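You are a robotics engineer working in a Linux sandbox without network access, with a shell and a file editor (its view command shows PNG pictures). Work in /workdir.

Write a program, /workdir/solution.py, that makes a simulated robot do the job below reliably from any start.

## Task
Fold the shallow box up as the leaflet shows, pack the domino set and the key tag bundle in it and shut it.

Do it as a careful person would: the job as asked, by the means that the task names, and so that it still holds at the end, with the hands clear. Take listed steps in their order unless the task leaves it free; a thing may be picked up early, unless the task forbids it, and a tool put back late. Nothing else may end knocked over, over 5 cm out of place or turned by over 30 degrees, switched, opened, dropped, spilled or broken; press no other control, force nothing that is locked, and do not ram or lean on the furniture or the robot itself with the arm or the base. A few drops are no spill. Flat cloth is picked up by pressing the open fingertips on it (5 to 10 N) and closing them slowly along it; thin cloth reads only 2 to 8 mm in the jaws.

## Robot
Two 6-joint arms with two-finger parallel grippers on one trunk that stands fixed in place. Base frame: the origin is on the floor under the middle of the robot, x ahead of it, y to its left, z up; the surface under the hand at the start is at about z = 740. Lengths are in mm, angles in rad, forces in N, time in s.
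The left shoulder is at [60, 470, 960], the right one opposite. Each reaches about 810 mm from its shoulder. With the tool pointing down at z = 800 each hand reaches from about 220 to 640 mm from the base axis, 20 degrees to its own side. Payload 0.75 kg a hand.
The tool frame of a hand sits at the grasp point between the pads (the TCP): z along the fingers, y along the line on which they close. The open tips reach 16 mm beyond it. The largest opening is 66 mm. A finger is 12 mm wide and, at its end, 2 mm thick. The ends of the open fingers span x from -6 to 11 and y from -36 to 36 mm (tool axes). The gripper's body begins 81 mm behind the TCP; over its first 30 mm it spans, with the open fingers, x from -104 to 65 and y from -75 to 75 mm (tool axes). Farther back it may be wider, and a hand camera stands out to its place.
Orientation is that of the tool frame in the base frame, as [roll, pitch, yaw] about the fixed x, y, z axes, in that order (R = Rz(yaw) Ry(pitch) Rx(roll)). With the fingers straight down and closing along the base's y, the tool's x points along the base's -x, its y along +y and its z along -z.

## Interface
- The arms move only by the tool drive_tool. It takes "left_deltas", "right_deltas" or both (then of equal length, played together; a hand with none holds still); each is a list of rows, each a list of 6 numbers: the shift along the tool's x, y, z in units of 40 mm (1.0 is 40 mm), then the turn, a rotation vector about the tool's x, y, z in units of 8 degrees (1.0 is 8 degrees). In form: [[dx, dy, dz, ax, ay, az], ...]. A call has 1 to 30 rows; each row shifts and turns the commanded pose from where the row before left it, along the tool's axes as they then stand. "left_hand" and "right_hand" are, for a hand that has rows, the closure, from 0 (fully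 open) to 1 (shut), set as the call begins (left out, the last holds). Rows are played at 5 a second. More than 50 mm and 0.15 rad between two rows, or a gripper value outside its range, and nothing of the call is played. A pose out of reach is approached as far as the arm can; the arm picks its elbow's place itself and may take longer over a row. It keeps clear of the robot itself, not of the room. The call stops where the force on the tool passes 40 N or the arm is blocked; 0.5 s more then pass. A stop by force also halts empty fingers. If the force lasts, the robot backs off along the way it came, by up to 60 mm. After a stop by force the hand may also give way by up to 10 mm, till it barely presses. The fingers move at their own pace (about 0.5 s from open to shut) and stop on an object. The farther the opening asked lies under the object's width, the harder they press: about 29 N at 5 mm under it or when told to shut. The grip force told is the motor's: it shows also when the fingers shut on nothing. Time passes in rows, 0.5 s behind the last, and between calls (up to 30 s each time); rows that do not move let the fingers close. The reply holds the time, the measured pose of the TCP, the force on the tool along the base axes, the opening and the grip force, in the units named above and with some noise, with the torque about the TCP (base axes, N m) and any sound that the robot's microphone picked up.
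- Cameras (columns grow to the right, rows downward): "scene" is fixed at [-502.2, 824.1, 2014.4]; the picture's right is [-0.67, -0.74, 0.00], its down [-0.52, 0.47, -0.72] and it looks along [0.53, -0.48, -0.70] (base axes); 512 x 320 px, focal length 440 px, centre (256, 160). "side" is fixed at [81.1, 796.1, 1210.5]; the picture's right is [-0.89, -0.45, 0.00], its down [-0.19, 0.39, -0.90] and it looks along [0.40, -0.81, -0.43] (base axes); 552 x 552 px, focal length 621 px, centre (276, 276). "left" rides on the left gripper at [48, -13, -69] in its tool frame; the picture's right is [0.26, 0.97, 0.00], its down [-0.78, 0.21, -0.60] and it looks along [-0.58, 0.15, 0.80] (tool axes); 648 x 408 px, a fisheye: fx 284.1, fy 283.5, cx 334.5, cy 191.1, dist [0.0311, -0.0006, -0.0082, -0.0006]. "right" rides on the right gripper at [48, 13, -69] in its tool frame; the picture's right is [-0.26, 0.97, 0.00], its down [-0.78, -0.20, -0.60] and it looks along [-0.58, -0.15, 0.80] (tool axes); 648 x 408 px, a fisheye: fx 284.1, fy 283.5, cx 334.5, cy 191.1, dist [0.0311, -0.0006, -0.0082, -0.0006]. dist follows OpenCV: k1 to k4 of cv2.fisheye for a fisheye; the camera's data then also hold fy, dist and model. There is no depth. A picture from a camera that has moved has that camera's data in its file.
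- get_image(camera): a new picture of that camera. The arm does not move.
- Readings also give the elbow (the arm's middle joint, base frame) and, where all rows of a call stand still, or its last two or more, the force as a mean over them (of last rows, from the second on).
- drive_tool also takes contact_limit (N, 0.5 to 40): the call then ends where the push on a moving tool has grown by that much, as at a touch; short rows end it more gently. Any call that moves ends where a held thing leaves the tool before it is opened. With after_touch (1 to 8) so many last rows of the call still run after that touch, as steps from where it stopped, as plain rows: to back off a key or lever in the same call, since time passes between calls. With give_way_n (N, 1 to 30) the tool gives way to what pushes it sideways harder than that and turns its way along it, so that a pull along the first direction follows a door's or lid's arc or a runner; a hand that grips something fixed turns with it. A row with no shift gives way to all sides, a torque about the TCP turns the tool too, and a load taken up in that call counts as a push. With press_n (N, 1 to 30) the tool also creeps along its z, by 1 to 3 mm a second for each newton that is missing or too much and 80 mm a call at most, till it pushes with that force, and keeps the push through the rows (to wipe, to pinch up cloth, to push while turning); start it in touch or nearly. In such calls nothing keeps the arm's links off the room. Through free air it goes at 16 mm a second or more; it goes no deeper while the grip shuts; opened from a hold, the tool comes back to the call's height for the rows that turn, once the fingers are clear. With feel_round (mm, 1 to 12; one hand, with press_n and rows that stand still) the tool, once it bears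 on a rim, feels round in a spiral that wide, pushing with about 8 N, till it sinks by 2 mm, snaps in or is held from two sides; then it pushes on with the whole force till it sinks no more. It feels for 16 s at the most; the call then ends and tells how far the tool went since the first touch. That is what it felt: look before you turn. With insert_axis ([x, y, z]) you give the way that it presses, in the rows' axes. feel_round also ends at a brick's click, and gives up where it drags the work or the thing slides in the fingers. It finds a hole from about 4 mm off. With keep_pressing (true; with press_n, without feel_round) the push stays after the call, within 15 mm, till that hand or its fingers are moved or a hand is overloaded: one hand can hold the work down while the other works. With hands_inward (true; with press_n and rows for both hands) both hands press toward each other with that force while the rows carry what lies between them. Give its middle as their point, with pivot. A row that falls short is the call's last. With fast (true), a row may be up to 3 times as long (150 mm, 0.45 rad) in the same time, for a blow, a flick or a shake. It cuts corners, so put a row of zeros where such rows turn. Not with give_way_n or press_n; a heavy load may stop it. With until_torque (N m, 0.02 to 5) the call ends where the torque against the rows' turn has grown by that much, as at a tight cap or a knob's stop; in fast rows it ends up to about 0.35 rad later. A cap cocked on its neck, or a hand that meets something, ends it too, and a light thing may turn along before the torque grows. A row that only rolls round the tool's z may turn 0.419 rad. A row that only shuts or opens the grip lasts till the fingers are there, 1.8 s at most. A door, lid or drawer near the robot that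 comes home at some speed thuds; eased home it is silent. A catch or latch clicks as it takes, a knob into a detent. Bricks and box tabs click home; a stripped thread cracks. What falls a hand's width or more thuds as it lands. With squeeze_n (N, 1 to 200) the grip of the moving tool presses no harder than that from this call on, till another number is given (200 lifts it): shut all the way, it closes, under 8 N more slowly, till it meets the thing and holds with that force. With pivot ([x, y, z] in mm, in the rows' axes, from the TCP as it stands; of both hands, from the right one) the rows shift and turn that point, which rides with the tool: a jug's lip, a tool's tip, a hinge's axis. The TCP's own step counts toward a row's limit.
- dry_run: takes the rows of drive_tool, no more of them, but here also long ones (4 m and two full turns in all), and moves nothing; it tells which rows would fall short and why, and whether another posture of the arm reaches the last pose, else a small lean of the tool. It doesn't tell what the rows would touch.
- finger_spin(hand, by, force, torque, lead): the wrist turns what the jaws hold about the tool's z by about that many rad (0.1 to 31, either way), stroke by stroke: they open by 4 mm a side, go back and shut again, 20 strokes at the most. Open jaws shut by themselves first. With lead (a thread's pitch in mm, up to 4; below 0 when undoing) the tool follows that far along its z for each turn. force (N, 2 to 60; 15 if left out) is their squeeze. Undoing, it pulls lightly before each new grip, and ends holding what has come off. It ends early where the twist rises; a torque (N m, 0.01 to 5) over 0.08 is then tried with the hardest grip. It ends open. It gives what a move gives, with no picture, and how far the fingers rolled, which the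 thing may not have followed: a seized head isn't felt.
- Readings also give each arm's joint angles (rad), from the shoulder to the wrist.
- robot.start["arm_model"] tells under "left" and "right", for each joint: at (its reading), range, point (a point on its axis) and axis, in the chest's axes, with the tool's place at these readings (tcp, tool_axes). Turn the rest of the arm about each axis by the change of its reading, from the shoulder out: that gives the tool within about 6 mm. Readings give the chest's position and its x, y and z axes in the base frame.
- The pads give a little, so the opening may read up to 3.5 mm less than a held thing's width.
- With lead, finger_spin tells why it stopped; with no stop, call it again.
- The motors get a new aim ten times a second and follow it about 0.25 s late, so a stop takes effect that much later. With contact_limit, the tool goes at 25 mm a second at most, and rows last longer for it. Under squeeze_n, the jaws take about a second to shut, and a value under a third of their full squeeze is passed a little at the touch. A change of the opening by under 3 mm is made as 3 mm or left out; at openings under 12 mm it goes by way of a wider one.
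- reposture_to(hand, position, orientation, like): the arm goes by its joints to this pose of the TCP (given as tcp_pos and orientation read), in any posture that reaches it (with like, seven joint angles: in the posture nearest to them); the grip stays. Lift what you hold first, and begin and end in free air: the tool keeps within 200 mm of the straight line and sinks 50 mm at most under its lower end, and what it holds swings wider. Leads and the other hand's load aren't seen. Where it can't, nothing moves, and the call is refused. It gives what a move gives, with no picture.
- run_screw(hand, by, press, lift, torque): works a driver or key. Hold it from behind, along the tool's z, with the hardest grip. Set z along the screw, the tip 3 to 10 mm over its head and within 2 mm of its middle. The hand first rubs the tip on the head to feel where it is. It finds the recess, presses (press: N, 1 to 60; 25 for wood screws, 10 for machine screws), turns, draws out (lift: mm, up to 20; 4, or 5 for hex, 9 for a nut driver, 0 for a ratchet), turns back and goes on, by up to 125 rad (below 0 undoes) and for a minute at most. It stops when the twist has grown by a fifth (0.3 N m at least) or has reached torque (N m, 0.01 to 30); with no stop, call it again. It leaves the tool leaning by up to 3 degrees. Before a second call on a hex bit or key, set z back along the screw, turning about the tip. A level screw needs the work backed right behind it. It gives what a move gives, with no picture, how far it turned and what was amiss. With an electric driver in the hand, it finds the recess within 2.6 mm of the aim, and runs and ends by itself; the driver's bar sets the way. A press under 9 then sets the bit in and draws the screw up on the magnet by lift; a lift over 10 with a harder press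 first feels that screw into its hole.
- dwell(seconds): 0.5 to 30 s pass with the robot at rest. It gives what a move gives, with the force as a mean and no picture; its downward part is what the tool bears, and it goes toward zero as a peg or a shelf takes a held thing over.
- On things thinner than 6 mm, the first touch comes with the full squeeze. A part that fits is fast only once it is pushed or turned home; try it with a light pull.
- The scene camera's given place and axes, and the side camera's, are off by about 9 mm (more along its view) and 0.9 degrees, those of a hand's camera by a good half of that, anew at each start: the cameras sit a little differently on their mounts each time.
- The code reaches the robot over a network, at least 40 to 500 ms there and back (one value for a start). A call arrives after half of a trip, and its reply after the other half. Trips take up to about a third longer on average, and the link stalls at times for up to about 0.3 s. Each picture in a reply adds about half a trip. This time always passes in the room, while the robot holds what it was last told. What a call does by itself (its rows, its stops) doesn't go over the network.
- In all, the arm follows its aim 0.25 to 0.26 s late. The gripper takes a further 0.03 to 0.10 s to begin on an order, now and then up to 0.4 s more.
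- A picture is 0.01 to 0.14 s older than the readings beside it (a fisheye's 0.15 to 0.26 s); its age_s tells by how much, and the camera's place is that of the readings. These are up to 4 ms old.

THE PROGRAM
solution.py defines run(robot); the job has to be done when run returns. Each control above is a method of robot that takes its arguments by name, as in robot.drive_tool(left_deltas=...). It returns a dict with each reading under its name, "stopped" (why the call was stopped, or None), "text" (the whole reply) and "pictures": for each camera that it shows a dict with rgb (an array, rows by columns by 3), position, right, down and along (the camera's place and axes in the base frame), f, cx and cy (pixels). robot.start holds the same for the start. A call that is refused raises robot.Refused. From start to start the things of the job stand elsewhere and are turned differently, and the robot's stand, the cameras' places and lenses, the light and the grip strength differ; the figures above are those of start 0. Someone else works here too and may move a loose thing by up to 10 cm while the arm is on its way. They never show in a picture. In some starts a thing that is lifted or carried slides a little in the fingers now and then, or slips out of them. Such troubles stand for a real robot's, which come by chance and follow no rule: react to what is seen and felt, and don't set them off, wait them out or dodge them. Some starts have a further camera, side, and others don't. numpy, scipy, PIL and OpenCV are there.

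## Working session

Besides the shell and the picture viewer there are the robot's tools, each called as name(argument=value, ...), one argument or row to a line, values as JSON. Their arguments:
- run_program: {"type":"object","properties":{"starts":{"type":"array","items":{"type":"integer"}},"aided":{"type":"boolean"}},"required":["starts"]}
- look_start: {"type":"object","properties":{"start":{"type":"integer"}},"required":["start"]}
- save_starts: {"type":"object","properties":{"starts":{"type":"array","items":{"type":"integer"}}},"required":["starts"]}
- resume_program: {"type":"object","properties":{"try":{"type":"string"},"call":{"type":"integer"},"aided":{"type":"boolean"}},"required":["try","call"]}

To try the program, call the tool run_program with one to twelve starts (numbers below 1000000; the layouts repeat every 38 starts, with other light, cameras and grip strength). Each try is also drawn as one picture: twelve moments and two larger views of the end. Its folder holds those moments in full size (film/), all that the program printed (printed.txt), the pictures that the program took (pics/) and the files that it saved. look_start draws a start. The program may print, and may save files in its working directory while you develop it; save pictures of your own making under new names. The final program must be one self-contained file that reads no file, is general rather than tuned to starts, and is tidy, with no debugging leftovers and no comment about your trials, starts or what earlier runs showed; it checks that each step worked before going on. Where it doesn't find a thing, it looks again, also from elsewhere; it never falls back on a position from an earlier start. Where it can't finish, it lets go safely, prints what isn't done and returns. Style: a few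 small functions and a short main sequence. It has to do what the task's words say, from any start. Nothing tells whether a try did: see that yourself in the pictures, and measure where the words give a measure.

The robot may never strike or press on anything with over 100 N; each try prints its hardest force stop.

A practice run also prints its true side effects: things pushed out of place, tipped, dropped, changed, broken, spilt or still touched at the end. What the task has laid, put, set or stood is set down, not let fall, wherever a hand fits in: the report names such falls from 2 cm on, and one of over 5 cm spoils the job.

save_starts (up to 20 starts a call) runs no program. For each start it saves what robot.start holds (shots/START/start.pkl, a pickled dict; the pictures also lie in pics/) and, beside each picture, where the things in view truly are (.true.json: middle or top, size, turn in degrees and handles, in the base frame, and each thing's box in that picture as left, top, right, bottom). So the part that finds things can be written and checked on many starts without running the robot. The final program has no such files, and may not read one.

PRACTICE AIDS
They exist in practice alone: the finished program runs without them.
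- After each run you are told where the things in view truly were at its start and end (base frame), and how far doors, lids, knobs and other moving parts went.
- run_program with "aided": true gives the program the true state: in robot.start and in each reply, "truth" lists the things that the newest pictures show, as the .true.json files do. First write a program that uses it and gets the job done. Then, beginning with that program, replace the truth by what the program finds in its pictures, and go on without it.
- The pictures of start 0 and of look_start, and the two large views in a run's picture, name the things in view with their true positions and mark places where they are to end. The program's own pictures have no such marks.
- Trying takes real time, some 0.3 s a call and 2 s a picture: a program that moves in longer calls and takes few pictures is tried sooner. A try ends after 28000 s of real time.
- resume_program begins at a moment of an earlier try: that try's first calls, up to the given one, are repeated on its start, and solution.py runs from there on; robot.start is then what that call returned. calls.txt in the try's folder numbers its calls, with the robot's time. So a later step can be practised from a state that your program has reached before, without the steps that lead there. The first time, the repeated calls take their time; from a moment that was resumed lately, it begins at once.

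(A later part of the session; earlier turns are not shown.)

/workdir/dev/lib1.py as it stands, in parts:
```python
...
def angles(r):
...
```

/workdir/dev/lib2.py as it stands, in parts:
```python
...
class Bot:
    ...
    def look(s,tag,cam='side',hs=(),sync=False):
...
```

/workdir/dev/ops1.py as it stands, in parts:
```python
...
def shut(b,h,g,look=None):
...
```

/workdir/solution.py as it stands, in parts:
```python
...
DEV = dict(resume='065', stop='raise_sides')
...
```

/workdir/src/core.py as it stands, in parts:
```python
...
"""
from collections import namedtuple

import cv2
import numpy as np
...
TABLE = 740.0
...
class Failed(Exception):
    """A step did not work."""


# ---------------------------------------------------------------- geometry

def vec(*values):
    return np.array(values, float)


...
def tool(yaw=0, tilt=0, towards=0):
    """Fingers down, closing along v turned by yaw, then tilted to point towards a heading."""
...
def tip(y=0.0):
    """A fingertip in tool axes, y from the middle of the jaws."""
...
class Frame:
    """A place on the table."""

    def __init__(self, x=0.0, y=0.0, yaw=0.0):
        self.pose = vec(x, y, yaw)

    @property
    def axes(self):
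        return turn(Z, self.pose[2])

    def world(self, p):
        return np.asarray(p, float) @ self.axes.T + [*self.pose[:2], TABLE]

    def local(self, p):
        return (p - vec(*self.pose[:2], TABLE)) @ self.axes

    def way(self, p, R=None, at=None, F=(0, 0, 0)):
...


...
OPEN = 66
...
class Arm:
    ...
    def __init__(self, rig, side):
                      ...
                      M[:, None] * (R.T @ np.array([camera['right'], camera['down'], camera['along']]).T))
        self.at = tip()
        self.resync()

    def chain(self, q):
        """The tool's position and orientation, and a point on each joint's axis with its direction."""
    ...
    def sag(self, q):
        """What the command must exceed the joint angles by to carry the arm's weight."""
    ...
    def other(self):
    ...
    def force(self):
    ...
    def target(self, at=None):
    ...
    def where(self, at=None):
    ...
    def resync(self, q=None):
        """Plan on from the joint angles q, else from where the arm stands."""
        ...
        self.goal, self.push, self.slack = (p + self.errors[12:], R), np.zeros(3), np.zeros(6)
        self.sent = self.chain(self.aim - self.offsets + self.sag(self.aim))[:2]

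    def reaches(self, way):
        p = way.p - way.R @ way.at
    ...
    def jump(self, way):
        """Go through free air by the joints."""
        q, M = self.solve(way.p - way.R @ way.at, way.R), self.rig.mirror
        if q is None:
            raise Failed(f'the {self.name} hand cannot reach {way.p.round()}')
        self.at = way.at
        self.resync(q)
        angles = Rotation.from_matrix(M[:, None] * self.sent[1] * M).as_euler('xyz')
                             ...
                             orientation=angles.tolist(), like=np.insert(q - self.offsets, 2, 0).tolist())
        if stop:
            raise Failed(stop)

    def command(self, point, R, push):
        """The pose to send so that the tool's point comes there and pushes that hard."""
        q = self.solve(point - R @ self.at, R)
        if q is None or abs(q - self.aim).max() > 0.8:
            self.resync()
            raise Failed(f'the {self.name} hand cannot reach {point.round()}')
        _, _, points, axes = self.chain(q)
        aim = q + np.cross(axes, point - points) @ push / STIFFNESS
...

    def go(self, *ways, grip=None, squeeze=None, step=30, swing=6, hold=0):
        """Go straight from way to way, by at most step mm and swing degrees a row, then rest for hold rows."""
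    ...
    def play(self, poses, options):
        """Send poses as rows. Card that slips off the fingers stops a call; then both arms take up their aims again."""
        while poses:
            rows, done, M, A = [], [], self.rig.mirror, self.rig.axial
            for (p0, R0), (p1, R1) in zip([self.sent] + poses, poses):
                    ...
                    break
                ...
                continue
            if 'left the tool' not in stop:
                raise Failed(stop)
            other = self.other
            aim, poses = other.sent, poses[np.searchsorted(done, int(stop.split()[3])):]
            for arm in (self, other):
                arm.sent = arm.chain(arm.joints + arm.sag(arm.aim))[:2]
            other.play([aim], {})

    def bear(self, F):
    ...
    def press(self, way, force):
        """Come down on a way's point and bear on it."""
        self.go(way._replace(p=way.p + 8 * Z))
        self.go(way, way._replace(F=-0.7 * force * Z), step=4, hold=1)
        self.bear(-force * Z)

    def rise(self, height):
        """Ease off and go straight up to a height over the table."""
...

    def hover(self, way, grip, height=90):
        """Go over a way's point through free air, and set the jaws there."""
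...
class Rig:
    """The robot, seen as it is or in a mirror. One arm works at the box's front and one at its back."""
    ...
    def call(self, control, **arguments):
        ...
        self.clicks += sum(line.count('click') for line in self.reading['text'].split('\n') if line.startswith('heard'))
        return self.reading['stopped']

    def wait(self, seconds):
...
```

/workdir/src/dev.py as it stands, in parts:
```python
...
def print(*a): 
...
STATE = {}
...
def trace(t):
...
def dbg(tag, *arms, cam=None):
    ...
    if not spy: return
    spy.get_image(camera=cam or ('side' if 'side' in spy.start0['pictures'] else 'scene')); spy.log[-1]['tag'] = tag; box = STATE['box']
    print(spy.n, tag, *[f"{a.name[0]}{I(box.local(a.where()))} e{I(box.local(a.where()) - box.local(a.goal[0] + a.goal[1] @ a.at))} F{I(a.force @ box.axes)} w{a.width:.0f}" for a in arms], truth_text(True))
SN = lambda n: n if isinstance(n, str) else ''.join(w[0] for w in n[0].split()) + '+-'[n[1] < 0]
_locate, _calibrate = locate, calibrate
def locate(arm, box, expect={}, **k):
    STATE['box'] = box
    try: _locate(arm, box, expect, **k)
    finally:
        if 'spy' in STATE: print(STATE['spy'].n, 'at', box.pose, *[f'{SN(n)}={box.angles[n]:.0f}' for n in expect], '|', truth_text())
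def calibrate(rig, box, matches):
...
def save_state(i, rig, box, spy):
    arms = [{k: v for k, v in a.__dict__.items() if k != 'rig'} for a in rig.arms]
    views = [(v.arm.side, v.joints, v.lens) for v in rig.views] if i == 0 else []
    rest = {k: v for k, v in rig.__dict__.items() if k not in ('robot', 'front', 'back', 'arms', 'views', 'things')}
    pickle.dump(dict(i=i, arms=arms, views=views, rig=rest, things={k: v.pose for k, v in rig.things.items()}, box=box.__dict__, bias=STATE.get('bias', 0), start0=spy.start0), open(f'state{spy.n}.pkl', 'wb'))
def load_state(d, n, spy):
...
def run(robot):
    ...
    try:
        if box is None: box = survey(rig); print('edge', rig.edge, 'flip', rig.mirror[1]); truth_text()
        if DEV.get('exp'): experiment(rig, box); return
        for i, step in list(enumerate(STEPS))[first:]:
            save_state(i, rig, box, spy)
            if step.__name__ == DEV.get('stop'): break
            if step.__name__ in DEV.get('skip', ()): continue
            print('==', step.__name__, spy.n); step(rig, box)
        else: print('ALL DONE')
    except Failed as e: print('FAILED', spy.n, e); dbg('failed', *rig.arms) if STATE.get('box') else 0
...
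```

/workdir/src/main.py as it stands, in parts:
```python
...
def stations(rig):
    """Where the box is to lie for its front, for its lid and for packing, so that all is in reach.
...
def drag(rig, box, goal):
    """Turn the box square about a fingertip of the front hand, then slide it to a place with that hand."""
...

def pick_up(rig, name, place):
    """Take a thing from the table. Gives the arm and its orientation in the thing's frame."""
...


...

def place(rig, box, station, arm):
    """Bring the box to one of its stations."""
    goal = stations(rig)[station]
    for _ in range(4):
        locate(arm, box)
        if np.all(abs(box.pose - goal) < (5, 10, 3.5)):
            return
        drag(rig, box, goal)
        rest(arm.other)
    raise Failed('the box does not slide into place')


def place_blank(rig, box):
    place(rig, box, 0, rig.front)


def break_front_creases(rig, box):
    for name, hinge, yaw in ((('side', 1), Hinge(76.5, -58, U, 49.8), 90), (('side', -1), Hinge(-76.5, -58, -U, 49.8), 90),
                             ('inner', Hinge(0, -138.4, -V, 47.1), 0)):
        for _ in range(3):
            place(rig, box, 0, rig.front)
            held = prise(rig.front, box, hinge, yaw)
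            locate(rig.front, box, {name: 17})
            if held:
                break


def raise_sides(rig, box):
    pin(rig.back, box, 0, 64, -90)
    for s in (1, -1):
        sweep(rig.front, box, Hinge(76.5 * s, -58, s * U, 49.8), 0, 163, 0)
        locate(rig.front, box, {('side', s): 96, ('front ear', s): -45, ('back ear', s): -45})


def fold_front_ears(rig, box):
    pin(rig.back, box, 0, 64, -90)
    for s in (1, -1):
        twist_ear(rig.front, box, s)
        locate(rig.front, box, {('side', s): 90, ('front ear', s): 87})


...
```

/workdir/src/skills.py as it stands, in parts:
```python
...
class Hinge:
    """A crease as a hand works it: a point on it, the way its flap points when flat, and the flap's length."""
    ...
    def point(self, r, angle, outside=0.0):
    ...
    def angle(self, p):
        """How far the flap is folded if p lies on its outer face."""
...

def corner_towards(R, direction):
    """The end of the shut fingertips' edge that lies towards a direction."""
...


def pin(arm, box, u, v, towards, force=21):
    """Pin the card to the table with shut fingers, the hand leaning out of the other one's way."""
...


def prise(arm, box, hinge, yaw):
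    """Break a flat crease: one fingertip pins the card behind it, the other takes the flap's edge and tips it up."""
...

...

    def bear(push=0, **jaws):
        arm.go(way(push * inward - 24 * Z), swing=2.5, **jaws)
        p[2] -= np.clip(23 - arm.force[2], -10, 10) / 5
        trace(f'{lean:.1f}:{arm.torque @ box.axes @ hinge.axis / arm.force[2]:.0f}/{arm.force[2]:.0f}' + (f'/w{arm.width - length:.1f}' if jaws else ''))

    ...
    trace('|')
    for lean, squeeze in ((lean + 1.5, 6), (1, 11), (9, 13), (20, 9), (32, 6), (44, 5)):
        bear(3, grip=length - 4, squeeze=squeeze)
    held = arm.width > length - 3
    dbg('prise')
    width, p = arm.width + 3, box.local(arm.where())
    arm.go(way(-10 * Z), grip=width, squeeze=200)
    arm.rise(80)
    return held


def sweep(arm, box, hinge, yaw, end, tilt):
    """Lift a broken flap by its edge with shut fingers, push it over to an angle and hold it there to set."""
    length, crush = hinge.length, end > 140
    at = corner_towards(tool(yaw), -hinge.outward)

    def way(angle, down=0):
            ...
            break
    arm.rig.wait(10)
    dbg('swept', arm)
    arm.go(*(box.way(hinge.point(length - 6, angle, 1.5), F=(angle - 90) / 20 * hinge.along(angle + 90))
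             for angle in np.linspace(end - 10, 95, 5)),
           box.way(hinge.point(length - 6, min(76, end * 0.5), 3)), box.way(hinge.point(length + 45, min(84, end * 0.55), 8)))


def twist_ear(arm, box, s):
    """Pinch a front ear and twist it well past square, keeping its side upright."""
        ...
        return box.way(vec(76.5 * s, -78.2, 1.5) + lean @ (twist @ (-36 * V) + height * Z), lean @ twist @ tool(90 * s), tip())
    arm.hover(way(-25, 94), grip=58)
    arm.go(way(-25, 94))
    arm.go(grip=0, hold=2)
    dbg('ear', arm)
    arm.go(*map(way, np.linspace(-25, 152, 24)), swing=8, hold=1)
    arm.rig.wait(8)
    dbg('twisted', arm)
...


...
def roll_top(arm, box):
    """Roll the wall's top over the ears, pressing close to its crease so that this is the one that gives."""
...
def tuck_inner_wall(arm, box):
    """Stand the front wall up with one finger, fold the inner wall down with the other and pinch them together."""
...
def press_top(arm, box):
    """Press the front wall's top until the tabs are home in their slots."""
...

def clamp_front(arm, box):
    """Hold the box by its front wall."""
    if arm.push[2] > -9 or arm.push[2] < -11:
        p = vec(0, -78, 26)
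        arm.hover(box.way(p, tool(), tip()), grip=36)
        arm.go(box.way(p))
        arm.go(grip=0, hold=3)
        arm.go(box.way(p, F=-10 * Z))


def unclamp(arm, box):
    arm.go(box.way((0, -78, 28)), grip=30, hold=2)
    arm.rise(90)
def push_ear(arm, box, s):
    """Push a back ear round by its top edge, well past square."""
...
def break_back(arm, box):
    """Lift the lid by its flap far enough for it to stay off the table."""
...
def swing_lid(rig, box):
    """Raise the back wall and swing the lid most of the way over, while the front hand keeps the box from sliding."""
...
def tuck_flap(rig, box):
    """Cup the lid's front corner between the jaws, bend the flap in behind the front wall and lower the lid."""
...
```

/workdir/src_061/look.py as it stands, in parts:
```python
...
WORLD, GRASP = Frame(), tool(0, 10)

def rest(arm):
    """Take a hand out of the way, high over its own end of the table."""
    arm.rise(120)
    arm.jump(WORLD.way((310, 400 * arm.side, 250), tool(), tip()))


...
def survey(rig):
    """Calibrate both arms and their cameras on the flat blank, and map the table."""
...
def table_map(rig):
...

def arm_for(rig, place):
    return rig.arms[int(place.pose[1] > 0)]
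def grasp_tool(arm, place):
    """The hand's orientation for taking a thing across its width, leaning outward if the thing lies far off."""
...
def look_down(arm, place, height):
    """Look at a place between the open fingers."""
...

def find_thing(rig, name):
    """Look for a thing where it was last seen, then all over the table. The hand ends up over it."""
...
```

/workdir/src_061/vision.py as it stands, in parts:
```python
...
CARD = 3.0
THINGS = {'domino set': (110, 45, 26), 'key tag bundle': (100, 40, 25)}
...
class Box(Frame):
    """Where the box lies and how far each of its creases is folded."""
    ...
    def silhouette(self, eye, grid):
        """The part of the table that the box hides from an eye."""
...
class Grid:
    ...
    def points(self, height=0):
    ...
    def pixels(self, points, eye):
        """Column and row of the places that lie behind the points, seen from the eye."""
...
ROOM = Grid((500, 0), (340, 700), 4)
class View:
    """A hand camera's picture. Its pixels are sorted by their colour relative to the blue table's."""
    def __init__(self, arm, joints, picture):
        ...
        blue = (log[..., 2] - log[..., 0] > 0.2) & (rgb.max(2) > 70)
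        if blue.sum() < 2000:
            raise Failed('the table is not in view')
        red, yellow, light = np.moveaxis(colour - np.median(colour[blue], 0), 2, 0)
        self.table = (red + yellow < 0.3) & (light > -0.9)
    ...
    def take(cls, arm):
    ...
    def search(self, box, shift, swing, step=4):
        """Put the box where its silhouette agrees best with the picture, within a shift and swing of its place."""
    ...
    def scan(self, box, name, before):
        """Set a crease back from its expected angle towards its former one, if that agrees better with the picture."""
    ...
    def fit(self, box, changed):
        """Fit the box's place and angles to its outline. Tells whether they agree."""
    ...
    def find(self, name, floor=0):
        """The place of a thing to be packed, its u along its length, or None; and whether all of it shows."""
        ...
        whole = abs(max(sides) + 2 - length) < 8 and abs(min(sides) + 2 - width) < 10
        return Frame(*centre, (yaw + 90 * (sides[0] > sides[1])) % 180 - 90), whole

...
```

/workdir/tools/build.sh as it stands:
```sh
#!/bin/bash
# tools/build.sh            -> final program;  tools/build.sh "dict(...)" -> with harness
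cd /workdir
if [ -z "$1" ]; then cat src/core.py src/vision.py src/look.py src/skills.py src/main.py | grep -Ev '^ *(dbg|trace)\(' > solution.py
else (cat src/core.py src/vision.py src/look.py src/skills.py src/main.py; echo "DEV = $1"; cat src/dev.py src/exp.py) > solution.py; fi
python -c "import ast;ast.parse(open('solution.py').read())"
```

View /workdir/v/a.png

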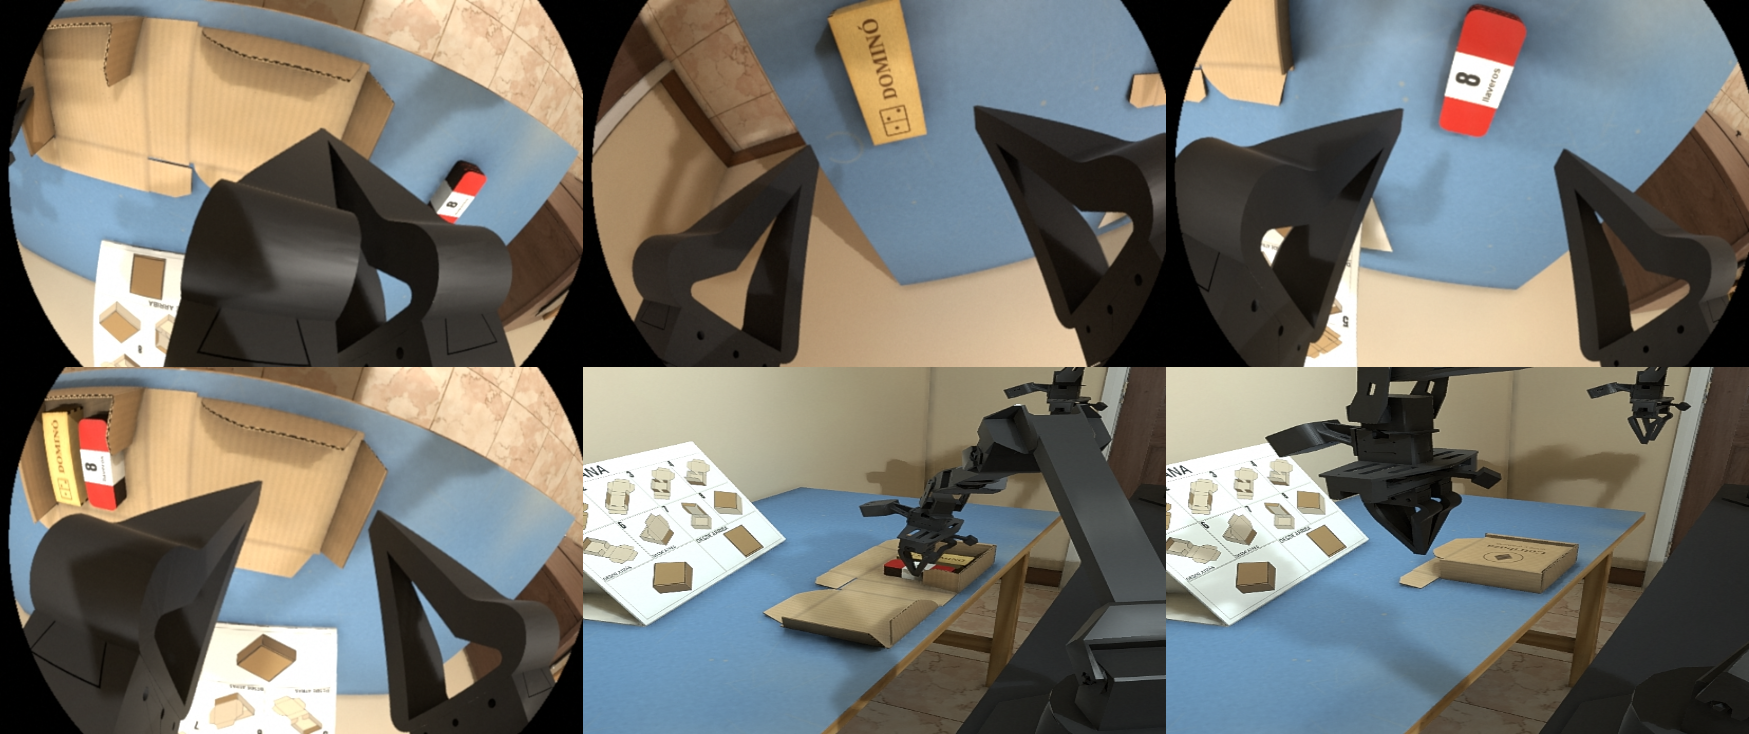

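```bash
cd /workdir; cp -r src src_066; python - <<'E'
s=open('src/main.py').read()
a=s.index('def pick_up(')
s=s[:a]+'''def place(rig, box, station, arm):
    """Bring the box to one of its stations."""
    goal = stations(rig)[station]
    for _ in range(4):
        locate(arm, box)
        if np.all(abs(box.pose - goal) < (5, 10, 3.5)):
            return
        rest(*rig.arms)
        drag(rig, box, goal)
        rest(arm.other)
    raise Failed('the box does not slide into place')


def holds(arm, name):
    return abs(arm.width - THINGS[name][1]) < 6


def pick_up(arm, name, place, R):
    """Take a thing across its width and lift it."""
    arm.hover(place.way(12 * Z, R, tip()), grip=min(OPEN, THINGS[name][1] + 18))
    arm.go(place.way(34 * Z))
    arm.go(place.way(20 * Z), step=7, hold=1)
    check(place.local(arm.where())[2] < 24.5, f'the fingers do not pass the {name}')
    arm.go(place.way(12 * Z), hold=1)
    arm.go(grip=0, hold=3)
    dbg('grasp', arm)
    check(holds(arm, name) and place.local(arm.where())[2] < 21, f'the {name} is not between the fingers')
    arm.rise(90)


def put_down(arm, name, place, R):
    """Carry the thing in the hand to a place and let go of it once it stands."""
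    arm.go(place.way(90 * Z, R), swing=8, hold=1)
    check(holds(arm, name), f'the {name} has slipped out of the hand')
    for z in (40, 20, 11):
        arm.go(place.way(z * Z), step=9, hold=1)
        check(place.local(arm.where())[2] < z + 9, f'something lies under the {name}')
    dbg('down', arm)
    arm.go(grip=arm.width + 7, hold=2)
    arm.rise(100)


def move_thing(rig, name, source, goal):
    """Move a thing from one place to another; where that fails, it is put back."""
    arm = arm_for(rig, source)
    R = grasp_tool(arm, source)
    pick_up(arm, name, source, R)
    try:
        put_down(arm, name, goal, R)
        rig.things[name] = goal
    except Failed:
        arm.resync()
        if holds(arm, name):
            arm.rise(90)
            put_down(arm, name, source, R)
        raise


# ---------------------------------------------------------------- the steps

def free_table(rig, box):
    """The part of the table that neither the box nor the hands will pass over."""
    first, _, last = stations(rig)
    seen = cv2.morphologyEx(np.uint8(table_map(rig)), cv2.MORPH_OPEN, np.ones((9, 9)))
    table, (x, y, _) = cv2.fillConvexPoly(seen, cv2.convexHull(cv2.findNonZero(seen)), 1), ROOM.points().T
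    busy = np.uint8((abs(x - first[0]) < 150) & (y > first[1] - 235) & (y < last[1] + 360)).T
    for f in np.linspace(0, 1, 10):
        busy |= Box(*box.pose + f * (first - box.pose)).silhouette(vec(0, 0, 1e7), ROOM)
    return table & ~cv2.dilate(busy, np.ones((9, 9)))


def lay_ready(rig, box, name):
    """See that a thing to be packed lies out of the way and in easy reach."""
    free, (length, width, _), source = free_table(rig, box), THINGS[name], find_thing(rig, box, name)
    arm = arm_for(rig, source)
    outline = source.world([(u * length / 2, v * width / 2, 0) for u in (-1, 0, 1) for v in (-1, 1)])
    column, row = np.int32(ROOM.pixels(outline, vec(0, 0, 1e7))).T
    dbg(f'{name} {source.pose} {free[row, column]}')
    if not free[row, column].all() or not np.allclose(grasp_tool(arm, source), GRASP):
        spots = ROOM.points()[cv2.erode(free, np.ones((39, 21))) > 0]
        spot = spots[np.linalg.norm(spots - vec(440, 430 * arm.side, TABLE), axis=1).argmin()]
        move_thing(rig, name, source, Frame(*spot[:2]))
    rest(arm)


def loosen(rig, box, name):
    """Break a flap's crease so that the flap stands off the table."""
    hinge = CREASES[name]
    arm = rig.arms[int(hinge.origin[1] > 0)]
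    place(rig, box, int(arm is rig.back), arm)
    check(prise(arm, box, hinge, -90 * arm.side * abs(hinge.outward[0])), 'the flap slipped off the finger')
    box.angles[name] = max(box.angles[name], 15)
    locate(arm, box, {name: 18})


def raise_flap(rig, box, name):
    """Fold a side, a wing or the lid's flap so far over that it stays up."""
    hinge = CREASES[name]
    arm = rig.arms[int(hinge.origin[1] > 0)]
    if not box.angles[name]:
        loosen(rig, box, name)
    locate(arm, box)
    pin(arm.other, box)
    end, expect = (108, {name: 66}) if name == 'flap' else (163, {name: 98})
    if arm is rig.front:
        expect.update({('front ear', name[1]): -45, ('back ear', name[1]): -45})
    reached = sweep(arm, box, hinge, end)
    locate(arm, box, expect)
    if box.angles[name] < 35:
        box.angles.update(dict.fromkeys(expect, 0))
    check(reached and box.angles[name] > expect[name] - 20, 'the flap does not stay up')


def fold_front_ear(rig, box, s):
    locate(rig.front, box)
    pin(rig.back, box)
    twist_ear(rig.front, box, s)
    locate(rig.front, box, {('side', s): 90, ('front ear', s): 87})
    check(box.angles['front ear', s] > 65, 'the ear does not stay in')


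def roll_front(rig, box):
    locate(rig.front, box)
    pin(rig.back, box)
    roll_top(rig.front, box)
    locate(rig.front, box, {'front': 52, 'top': 54, 'inner': 22})
    check(box.angles['front'] > 35 and box.angles['top'] + box.angles['inner'] > 50, 'the front wall is not rolled over')


def lock_front(rig, box):
    locate(rig.front, box)
    pin(rig.back, box)
    tuck_inner_wall(rig.front, box)
    dbg('tucked')
    press_top(rig.front, box)
    box.angles.update(top=90, inner=90)
    locate(rig.front, box, {'front': 90})
    check(box.angles['front'] > 80 and rig.clicks, 'the tabs are not in their slots')


def fold_back_ear(rig, box, s):
    place(rig, box, 2, rig.back)
    clamp_front(rig.front, box)
    push_ear(rig.back, box, s)
    unclamp(rig.front, box)
    locate(rig.back, box, {('back ear', s): 103})
    check(box.angles['back ear', s] > 80, 'the ear does not stay in')


def pack(rig, box, name):
    """Lay a thing across the box, where it leaves room for the other one and for the lid's wings and flap."""
    width, in_front = THINGS[name][1], name == min(THINGS, key=lambda thing: rig.things[thing].pose[1])
    slot = vec(0, width / 2 - 46.5 if in_front else 54 - width / 2, CARD)
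    place(rig, box, 2, rig.back)
    for _ in range(4):
        rest(*rig.arms)
        source = find_thing(rig, box, name)
        error = np.r_[(box.local(source.world(0 * Z)) - slot)[:2], (source.pose[2] - box.pose[2] + 90) % 180 - 90]
        dbg(f'{name} off {error}')
        if np.all(abs(error) < (5, 7, 6)):
            return rest(*rig.arms)
        move_thing(rig, name, source, Frame(*box.world(slot)[:2], box.pose[2], CARD))
    raise Failed(f'the {name} does not lie in its place')


def shut_lid(rig, box):
    place(rig, box, 2, rig.back)
    clamp_front(rig.front, box)
    if box.angles['back'] < 25:
        break_back(rig.back, box)
    swing_lid(rig, box)
    tuck_flap(rig, box)
    rest(*rig.arms)
    rig.wait(10)
    locate(rig.back, box, {'back': 88, 'lid': 92, 'flap': 86}, {'back': 53, 'lid': 57}, {'back': 10, 'lid': 8})
    check(box.angles['back'] + box.angles['lid'] > 170, 'the lid does not stay shut')


STEPS = [
    *((f'lay the {name} ready', lay_ready, name) for name in THINGS),
    *(('break the creases of the tray', loosen, name) for name in (('side', 1), ('side', -1), 'inner')),
    *(('raise the sides', raise_flap, ('side', s)) for s in (1, -1)),
    *(('fold the front ears in', fold_front_ear, s) for s in (1, -1)),
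    ('roll the front wall over', roll_front),
    ('lock the front wall', lock_front),
    *(('break the creases of the lid', loosen, name) for name in (('wing', 1), ('wing', -1), 'flap')),
    *(('raise the wings and the flap', raise_flap, name) for name in (('wing', 1), ('wing', -1), 'flap')),
    *(('fold the back ears in', fold_back_ear, s) for s in (1, -1)),
    *((f'pack the {name}', pack, name) for name in THINGS),
    ('shut the lid', shut_lid)]


# ---------------------------------------------------------------- the whole job

def let_go(rig):
    """Ease off, open the fingers a little and take both hands away."""
    for arm in rig.arms:
        arm.resync()
    for arm in rig.arms:
        with suppress(Failed):
            arm.go(grip=arm.width + 12 * (arm.width > 1), squeeze=200, hold=3)
            rest(arm)


def attempt(rig, step, *arguments, tries=5):
    """Do a step, again if need be."""
    for _ in range(tries):
        try:
            return step(rig, *arguments)
        except (Failed, ValueError, cv2.error) as trouble:
            reason = trouble
            dbg(f'RETRY {trouble}', *rig.arms)
            let_go(rig)
    raise Failed(reason)


def run(robot):
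    rig, done = Rig(robot), 0
    try:
        box = attempt(rig, survey, tries=2)
        for done, (_, step, *arguments) in enumerate(STEPS):
            attempt(rig, step, box, *arguments)
    except Failed as trouble:
        print(f'Stopped: {trouble}. Not done:', ', '.join(dict.fromkeys(step[0] for step in STEPS[done:])))
    else:
        rest(*rig.arms)
        print('The box is folded, packed and shut.')
'''
open('src/main.py','w').write(s)

s=open('src/core.py').read()
s=s.replace("from collections import namedtuple\n","from collections import namedtuple\nfrom contextlib import suppress\n")
s=s.replace('''    """A step did not work."""

''','''    """A step did not work."""


def check(condition, trouble):
    if not condition:
        raise Failed(trouble)

''')
s=s.replace('''    """A place on the table."""

    def __init__(self, x=0.0, y=0.0, yaw=0.0):
        self.pose = vec(x, y, yaw)
''','''    """A place on the table, or on a floor that lies on it."""

    def __init__(self, x=0.0, y=0.0, yaw=0.0, floor=0.0):
        self.pose, self.height = vec(x, y, yaw), TABLE + floor
''').replace("[*self.pose[:2], TABLE]","[*self.pose[:2], self.height]").replace("vec(*self.pose[:2], TABLE)","vec(*self.pose[:2], self.height)")
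s=s.replace('''        self.go(way, way._replace(F=-0.7 * force * Z), step=4, hold=1)
''','''        self.go(way, way._replace(F=-0.7 * force * Z), step=4, hold=1)
        check(abs(self.where()[2] - way.p[2]) < 9, 'the card is not where it was expected')
''')
s=s.replace('''        if q is None:
            raise Failed(f'the {self.name} hand cannot reach {way.p.round()}')
''','''        check(q is not None, f'the {self.name} hand cannot reach {way.p.round()}')
''').replace('''        if stop:
            raise Failed(stop)

    def command''','''        check(not stop, stop)

    def command''').replace('''        if q is None or abs(q - self.aim).max() > 0.8:
            self.resync()
            raise Failed(f'the {self.name} hand cannot reach {point.round()}')
''','''        check(q is not None and abs(q - self.aim).max() < 0.8, f'the {self.name} hand cannot reach {point.round()}')
''').replace('''            if 'left the tool' not in stop:
                raise Failed(stop)
''','''            check('left the tool' in stop, stop)
''')
open('src/core.py','w').write(s)

s=open('src/look.py').read()
s=s.replace('''def rest(arm):
    """Take a hand out of the way, high over its own end of the table."""
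    arm.rise(120)
    arm.jump(WORLD.way((310, 400 * arm.side, 250), tool(), tip()))
''','''def rest(*arms):
    """Take hands out of the way, each high over its own end of the table."""
    for arm in arms:
        way = WORLD.way((310, 400 * arm.side, 250), tool(), tip())
        if np.linalg.norm(arm.target(way.at) - way.p) > 1:
            arm.rise(120)
            arm.jump(way)
''')
a=s.index('def locate('); b=s.index('def arm_for')
s=s[:a]+'''def locate(arm, box, *guesses):
    """Measure where the box lies. Each guess names creases that have been worked, and the angles that they may have."""
    pose, before = box.pose, dict(box.angles)
    v = -50 if arm is arm.rig.front else 235
    for u, shift, z in ((-60, 0, 140), (-70, 40, 220), (-30, -30, 180)):
        arm.hover(Frame(*pose).way((u, v + shift * arm.side, 0), tool(), tip()), OPEN, z)
        view = View.take(arm)
        for moved, guess in product((False, True), guesses or [{}]):
            box.pose, box.angles = pose.copy(), {**before, **guess}
            if moved:
                view.search(box, 130, 40)
            for name in guess if len(guesses) == 1 else ():
                view.scan(box, name, before[name])
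            if view.fit(box, guess):
                return
    box.pose, box.angles = pose, before
    raise Failed('the box was not found as expected')


'''+s[b:]
a=s.index('def find_thing(')
s=s[:a]+'''def find_thing(rig, box, name):
    """Look for a thing where it was last seen, then all over the table. The hand ends up over it."""
    spots = [Frame(x, y * side) for x, y in ((460, 380), (600, 330), (580, 500), (430, 180)) for side in (-1, 1)]
    for place in filter(None, [rig.things.get(name), *spots]):
        for height in (230, 110, 110, 150, 110)[place not in spots:]:
            arm, last = arm_for(rig, place), place
            u, v, _ = box.local(place.world(0 * Z))
            place, whole = look_down(arm, place, height).find(name, CARD * (abs(u) < 110 and -80 < v < 285))
            if not place or arm_for(rig, place) is not arm:
                break
            if whole and height < 200 and np.linalg.norm((place.pose - last.pose)[:2]) < 25:
                rig.things[name] = place
                return place
        rest(arm)
    raise Failed(f'the {name} was not found')

'''
open('src/look.py','w').write(s)
s=open('src/core.py').read().replace("from contextlib import suppress\n","from contextlib import suppress\nfrom itertools import product\n"); open('src/core.py','w').write(s)
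s=open('src/vision.py').read()
s=s.replace("return Frame(*centre, (yaw + 90 * (sides[0] > sides[1])) % 180 - 90), whole","return Frame(*centre, (yaw + 90 * (sides[0] > sides[1])) % 180 - 90, floor), whole")
s=s.replace('''        if blue.sum() < 2000:
            raise Failed('the table is not in view')
''','''        check(blue.sum() > 2000, 'the table is not in view')
''')
open('src/vision.py','w').write(s)

s=open('src/skills.py').read()
s=s.replace('''def corner_towards(''','''CREASES = {'inner': Hinge(0, -138.4, -V, 47.1), 'flap': Hinge(0, 284.6, V, 40.4),
           **{('side', s): Hinge(76.5 * s, -58, s * U, 49.8) for s in (1, -1)},
           **{('wing', s): Hinge(72 * s, 235, s * U, 41.3) for s in (1, -1)}}


def corner_towards(''')
a=s.index('def pin('); b=s.index('def prise(')
s=s[:a]+'''def pin(arm, box, force=21):
    """Pin the base or the lid to the table with shut fingers, the hand leaning out of the other one's way."""
    u, v, towards = (0, 64, -90) if arm is arm.rig.back else (-15, 155, 80)
    way = box.way((u, v, CARD), tool(0, 40, towards), tip())
    if arm.push[2] > 1 - force or np.linalg.norm(arm.where() - way.p) > 12:
        arm.hover(way, grip=0)
        arm.press(way, force)


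'''+s[b:]
s=s.replace("p[2] -= np.clip(23 - arm.force[2], -10, 10) / 5","p[2] -= np.clip(23 - arm.force[2], -10, 10) / 8")
s=s.replace('''    for lean, squeeze in ((lean + 1.5, 6), (1, 11), (9, 13), (20, 9), (32, 6), (44, 5)):
        bear(3, grip=length - 4, squeeze=squeeze)
    held = arm.width > length - 3
    dbg('prise')
    width, p = arm.width + 3, box.local(arm.where())
    arm.go(way(-10 * Z), grip=width, squeeze=200)
    arm.rise(80)
    return held
''','''    for lean, squeeze in ((lean + 1.5, 6), (1, 11), (9, 13), (20, 9), (33, 6), (46, 6)):
        bear(3, grip=length - 4, squeeze=squeeze)
        if arm.width < length - 2.5:
            break
    dbg('prise')
    width, p = arm.width + 3, box.local(arm.where())
    arm.go(way(-10 * Z), grip=width, squeeze=200)
    arm.rise(80)
    return lean > 40
''')
s=s.replace("def sweep(arm, box, hinge, yaw, end, tilt):","def sweep(arm, box, hinge, end):")
s=s.replace('''    length, crush = hinge.length, end > 140
''','''    length, crush = hinge.length, end > 140
    yaw, tilt = (0, 0) if crush else (90, 20)
''')
s=s.replace('''    arm.rig.wait(10)
    dbg('swept', arm)
''','''    arm.rig.wait(10)
    reached = hinge.angle(box.local(arm.where())) > end - 12
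    dbg('swept', arm)
''').replace('''box.way(hinge.point(length + 45, min(84, end * 0.55), 8)))
''','''box.way(hinge.point(length + 45, min(84, end * 0.55), 8)))
    return reached
''')
s=s.replace('''    arm.hover(way(-25, 94), grip=58)
    arm.go(way(-25, 94))
    arm.go(grip=0, hold=2)
    dbg('ear', arm)
    arm.go(*map(way, np.linspace(-25, 152, 24)), swing=8, hold=1)
''','''    start = max(-25, box.angles['front ear', s])
    arm.hover(way(start, 94), grip=58)
    arm.go(way(start, 94))
    arm.go(grip=0, hold=2)
    dbg('ear', arm)
    check(1 < arm.width < 6, 'the ear is not between the fingers')
    arm.go(*map(way, np.linspace(start, 152, 24)), swing=8, hold=1)
''')
a=s.index('def clamp_front('); b=s.index('def unclamp(')
s=s[:a]+'''def clamp_front(arm, box):
    """Hold the box by its front wall."""
    p = vec(0, -78, 26)
    arm.hover(box.way(p, tool(), tip()), grip=36)
    arm.go(box.way(p))
    arm.go(grip=0, hold=3)
    dbg('clamp', arm)
    check(4 < arm.width < 14, 'the front wall is not between the fingers')
    arm.go(box.way(p, F=-10 * Z))


'''+s[b:]
s=s.replace('''    arm.go(grip=0, hold=2)
    arm.go(*(way(angle, angle / 8) for angle in range(4, 49, 4)))
''','''    arm.go(grip=0, hold=2)
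    check(1 < arm.width < 6, 'the flap is not between the fingers')
    arm.go(*(way(angle, angle / 8) for angle in range(4, 49, 4)))
''')
open('src/skills.py','w').write(s)

s=open('src/dev.py').read()
s=s.replace('''def locate(arm, box, expect={}, **k):
    STATE['box'] = box
    try: _locate(arm, box, expect, **k)''','''def locate(arm, box, *g):
    STATE['box'] = box; expect = g[0] if g else {}
    try: _locate(arm, box, *g)''')
s=s.replace("if 'spy' in STATE: print(STATE['spy'].n, 'at'","if 'spy' in STATE and (expect or np.abs(box.pose - STATE.get('last', 0)).max() > 2): STATE['last'] = box.pose.copy(); print(STATE['spy'].n, 'at'")
s=s.replace("box = survey(rig); print('edge'","box = attempt(rig, survey, tries=2); print('edge'")
s=s.replace('''        for i, step in list(enumerate(STEPS))[first:]:
            save_state(i, rig, box, spy)
            if step.__name__ == DEV.get('stop'): break
            if step.__name__ in DEV.get('skip', ()): continue
            print('==', step.__name__, spy.n); step(rig, box)
        else: print('ALL DONE')''','''        for i, (_, step, *a) in list(enumerate(STEPS))[first:]:
            save_state(i, rig, box, spy)
            if i == DEV.get('stop'): break
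            if i in DEV.get('skip', ()): continue
            print('==', i, step.__name__, *map(SN, [x if not isinstance(x, int) else str(x) for x in a]), spy.n); attempt(rig, step, box, *a, tries=DEV.get('tries', 3))
        else: rest(*rig.arms); print('ALL DONE')''')
s=s.replace("things={k: v.pose for k, v in rig.things.items()}","things={k: (*v.pose, v.height - TABLE) for k, v in rig.things.items()}")
s=s.replace("if i == 0 else []","if i <= 1 else []")
s=s.replace("spy.log[-1]['tag'] = tag; box = STATE['box']","spy.log[-1]['tag'] = tag; box = STATE.get('box') or Box()")
open('src/dev.py','w').write(s)
E
tools/build.sh && python -m pyflakes solution.py 2>/dev/null; python -c "
import solution; print(len(solution.STEPS))"; tools/build.sh "dict()"
```

```text
22
```

```bash
cd /workdir; python - <<'E'
s=open('src/core.py').read()
s=s.replace('''        self.at = tip()
        self.resync()
''','''        self.at = tip()
        self.resync()
        self.sent = self.holding(self.aim)
''')
s=s.replace('''        self.sent = self.chain(self.aim - self.offsets + self.sag(self.aim))[:2]

''','''
    def holding(self, q):
        """The commanded pose that keeps the arm at the joint angles q."""
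        return self.chain(q - self.offsets + self.sag(q))[:2]

''')
a=s.index("        self.at = way.at\n        self.resync(q)"); b=s.index("    def command(")
s=s[:a]+'''        p, R = self.holding(q)
        angles = Rotation.from_matrix(M[:, None] * R * M).as_euler('xyz')
        stop = self.rig.call('reposture_to', hand=self.name, position=(M * p).tolist(), orientation=angles.tolist(),
                             like=np.insert(q - self.offsets, 2, 0).tolist())
        check(not stop, stop)
        self.at, self.sent = way.at, (p, R)
        self.resync(q)

'''+s[b:]
s=s.replace("rows, done, M, A = [], [], self.rig.mirror, self.rig.axial","rows, done, M, A, other = [], [], self.rig.mirror, self.rig.axial, self.other.sent")
s=s.replace('''            other = self.other
            aim, poses = other.sent, poses[np.searchsorted(done, int(stop.split()[3])):]
            for arm in (self, other):
                arm.sent = arm.chain(arm.joints + arm.sag(arm.aim))[:2]
            other.play([aim], {})
''','''            poses = poses[min(np.searchsorted(done, int(stop.split()[3])), len(done) - 1):]
            self.other.play([other], {})
''')
s=s.replace('''        return self.reading['stopped']
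''','''        for arm in self.arms if self.reading['stopped'] else ():
            arm.sent = arm.holding(arm.joints + arm.offsets)
        return self.reading['stopped']
''')
s=s.replace('''    def rise(self, height):''','''    def lower(self, way, distance):
        """Feel down the last stretch to a way's point. Tells how far over it the hand comes to rest."""
        for above in range(distance, -1, -4):
            self.go(way._replace(p=way.p + above * Z))
            trace(f'{self.where()[2] - way.p[2]:.0f}/{self.force[2]:.0f}')
            if self.force[2] > 9 and self.where()[2] > self.target()[2] + 2.5:
                break
        return self.where()[2] - way.p[2]

    def rise(self, height):''')
open('src/core.py','w').write(s)
s=open('src/main.py').read()
s=s.replace('''    arm.go(place.way(34 * Z))
    arm.go(place.way(20 * Z), step=7, hold=1)
    check(place.local(arm.where())[2] < 24.5, f'the fingers do not pass the {name}')
    arm.go(place.way(12 * Z), hold=1)
''','''    check(arm.lower(place.way(12 * Z), 20) < 6, f'the fingers do not pass the {name}')
''').replace("check(holds(arm, name) and place.local(arm.where())[2] < 21,","check(holds(arm, name),")
s=s.replace('''    for z in (40, 20, 11):
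        arm.go(place.way(z * Z), step=9, hold=1)
        check(place.local(arm.where())[2] < z + 9, f'something lies under the {name}')
''','''    check(arm.lower(place.way(10 * Z), 56) < 16, f'something lies under the {name}')
''')
open('src/main.py','w').write(s)
E
tools/build.sh "dict()"; grep -n "left the tool" runs/065_start7/out.txt | head -2
```

```text
24:317 STOP in row 5 (right hand): the held thing left the tool; the comma
```

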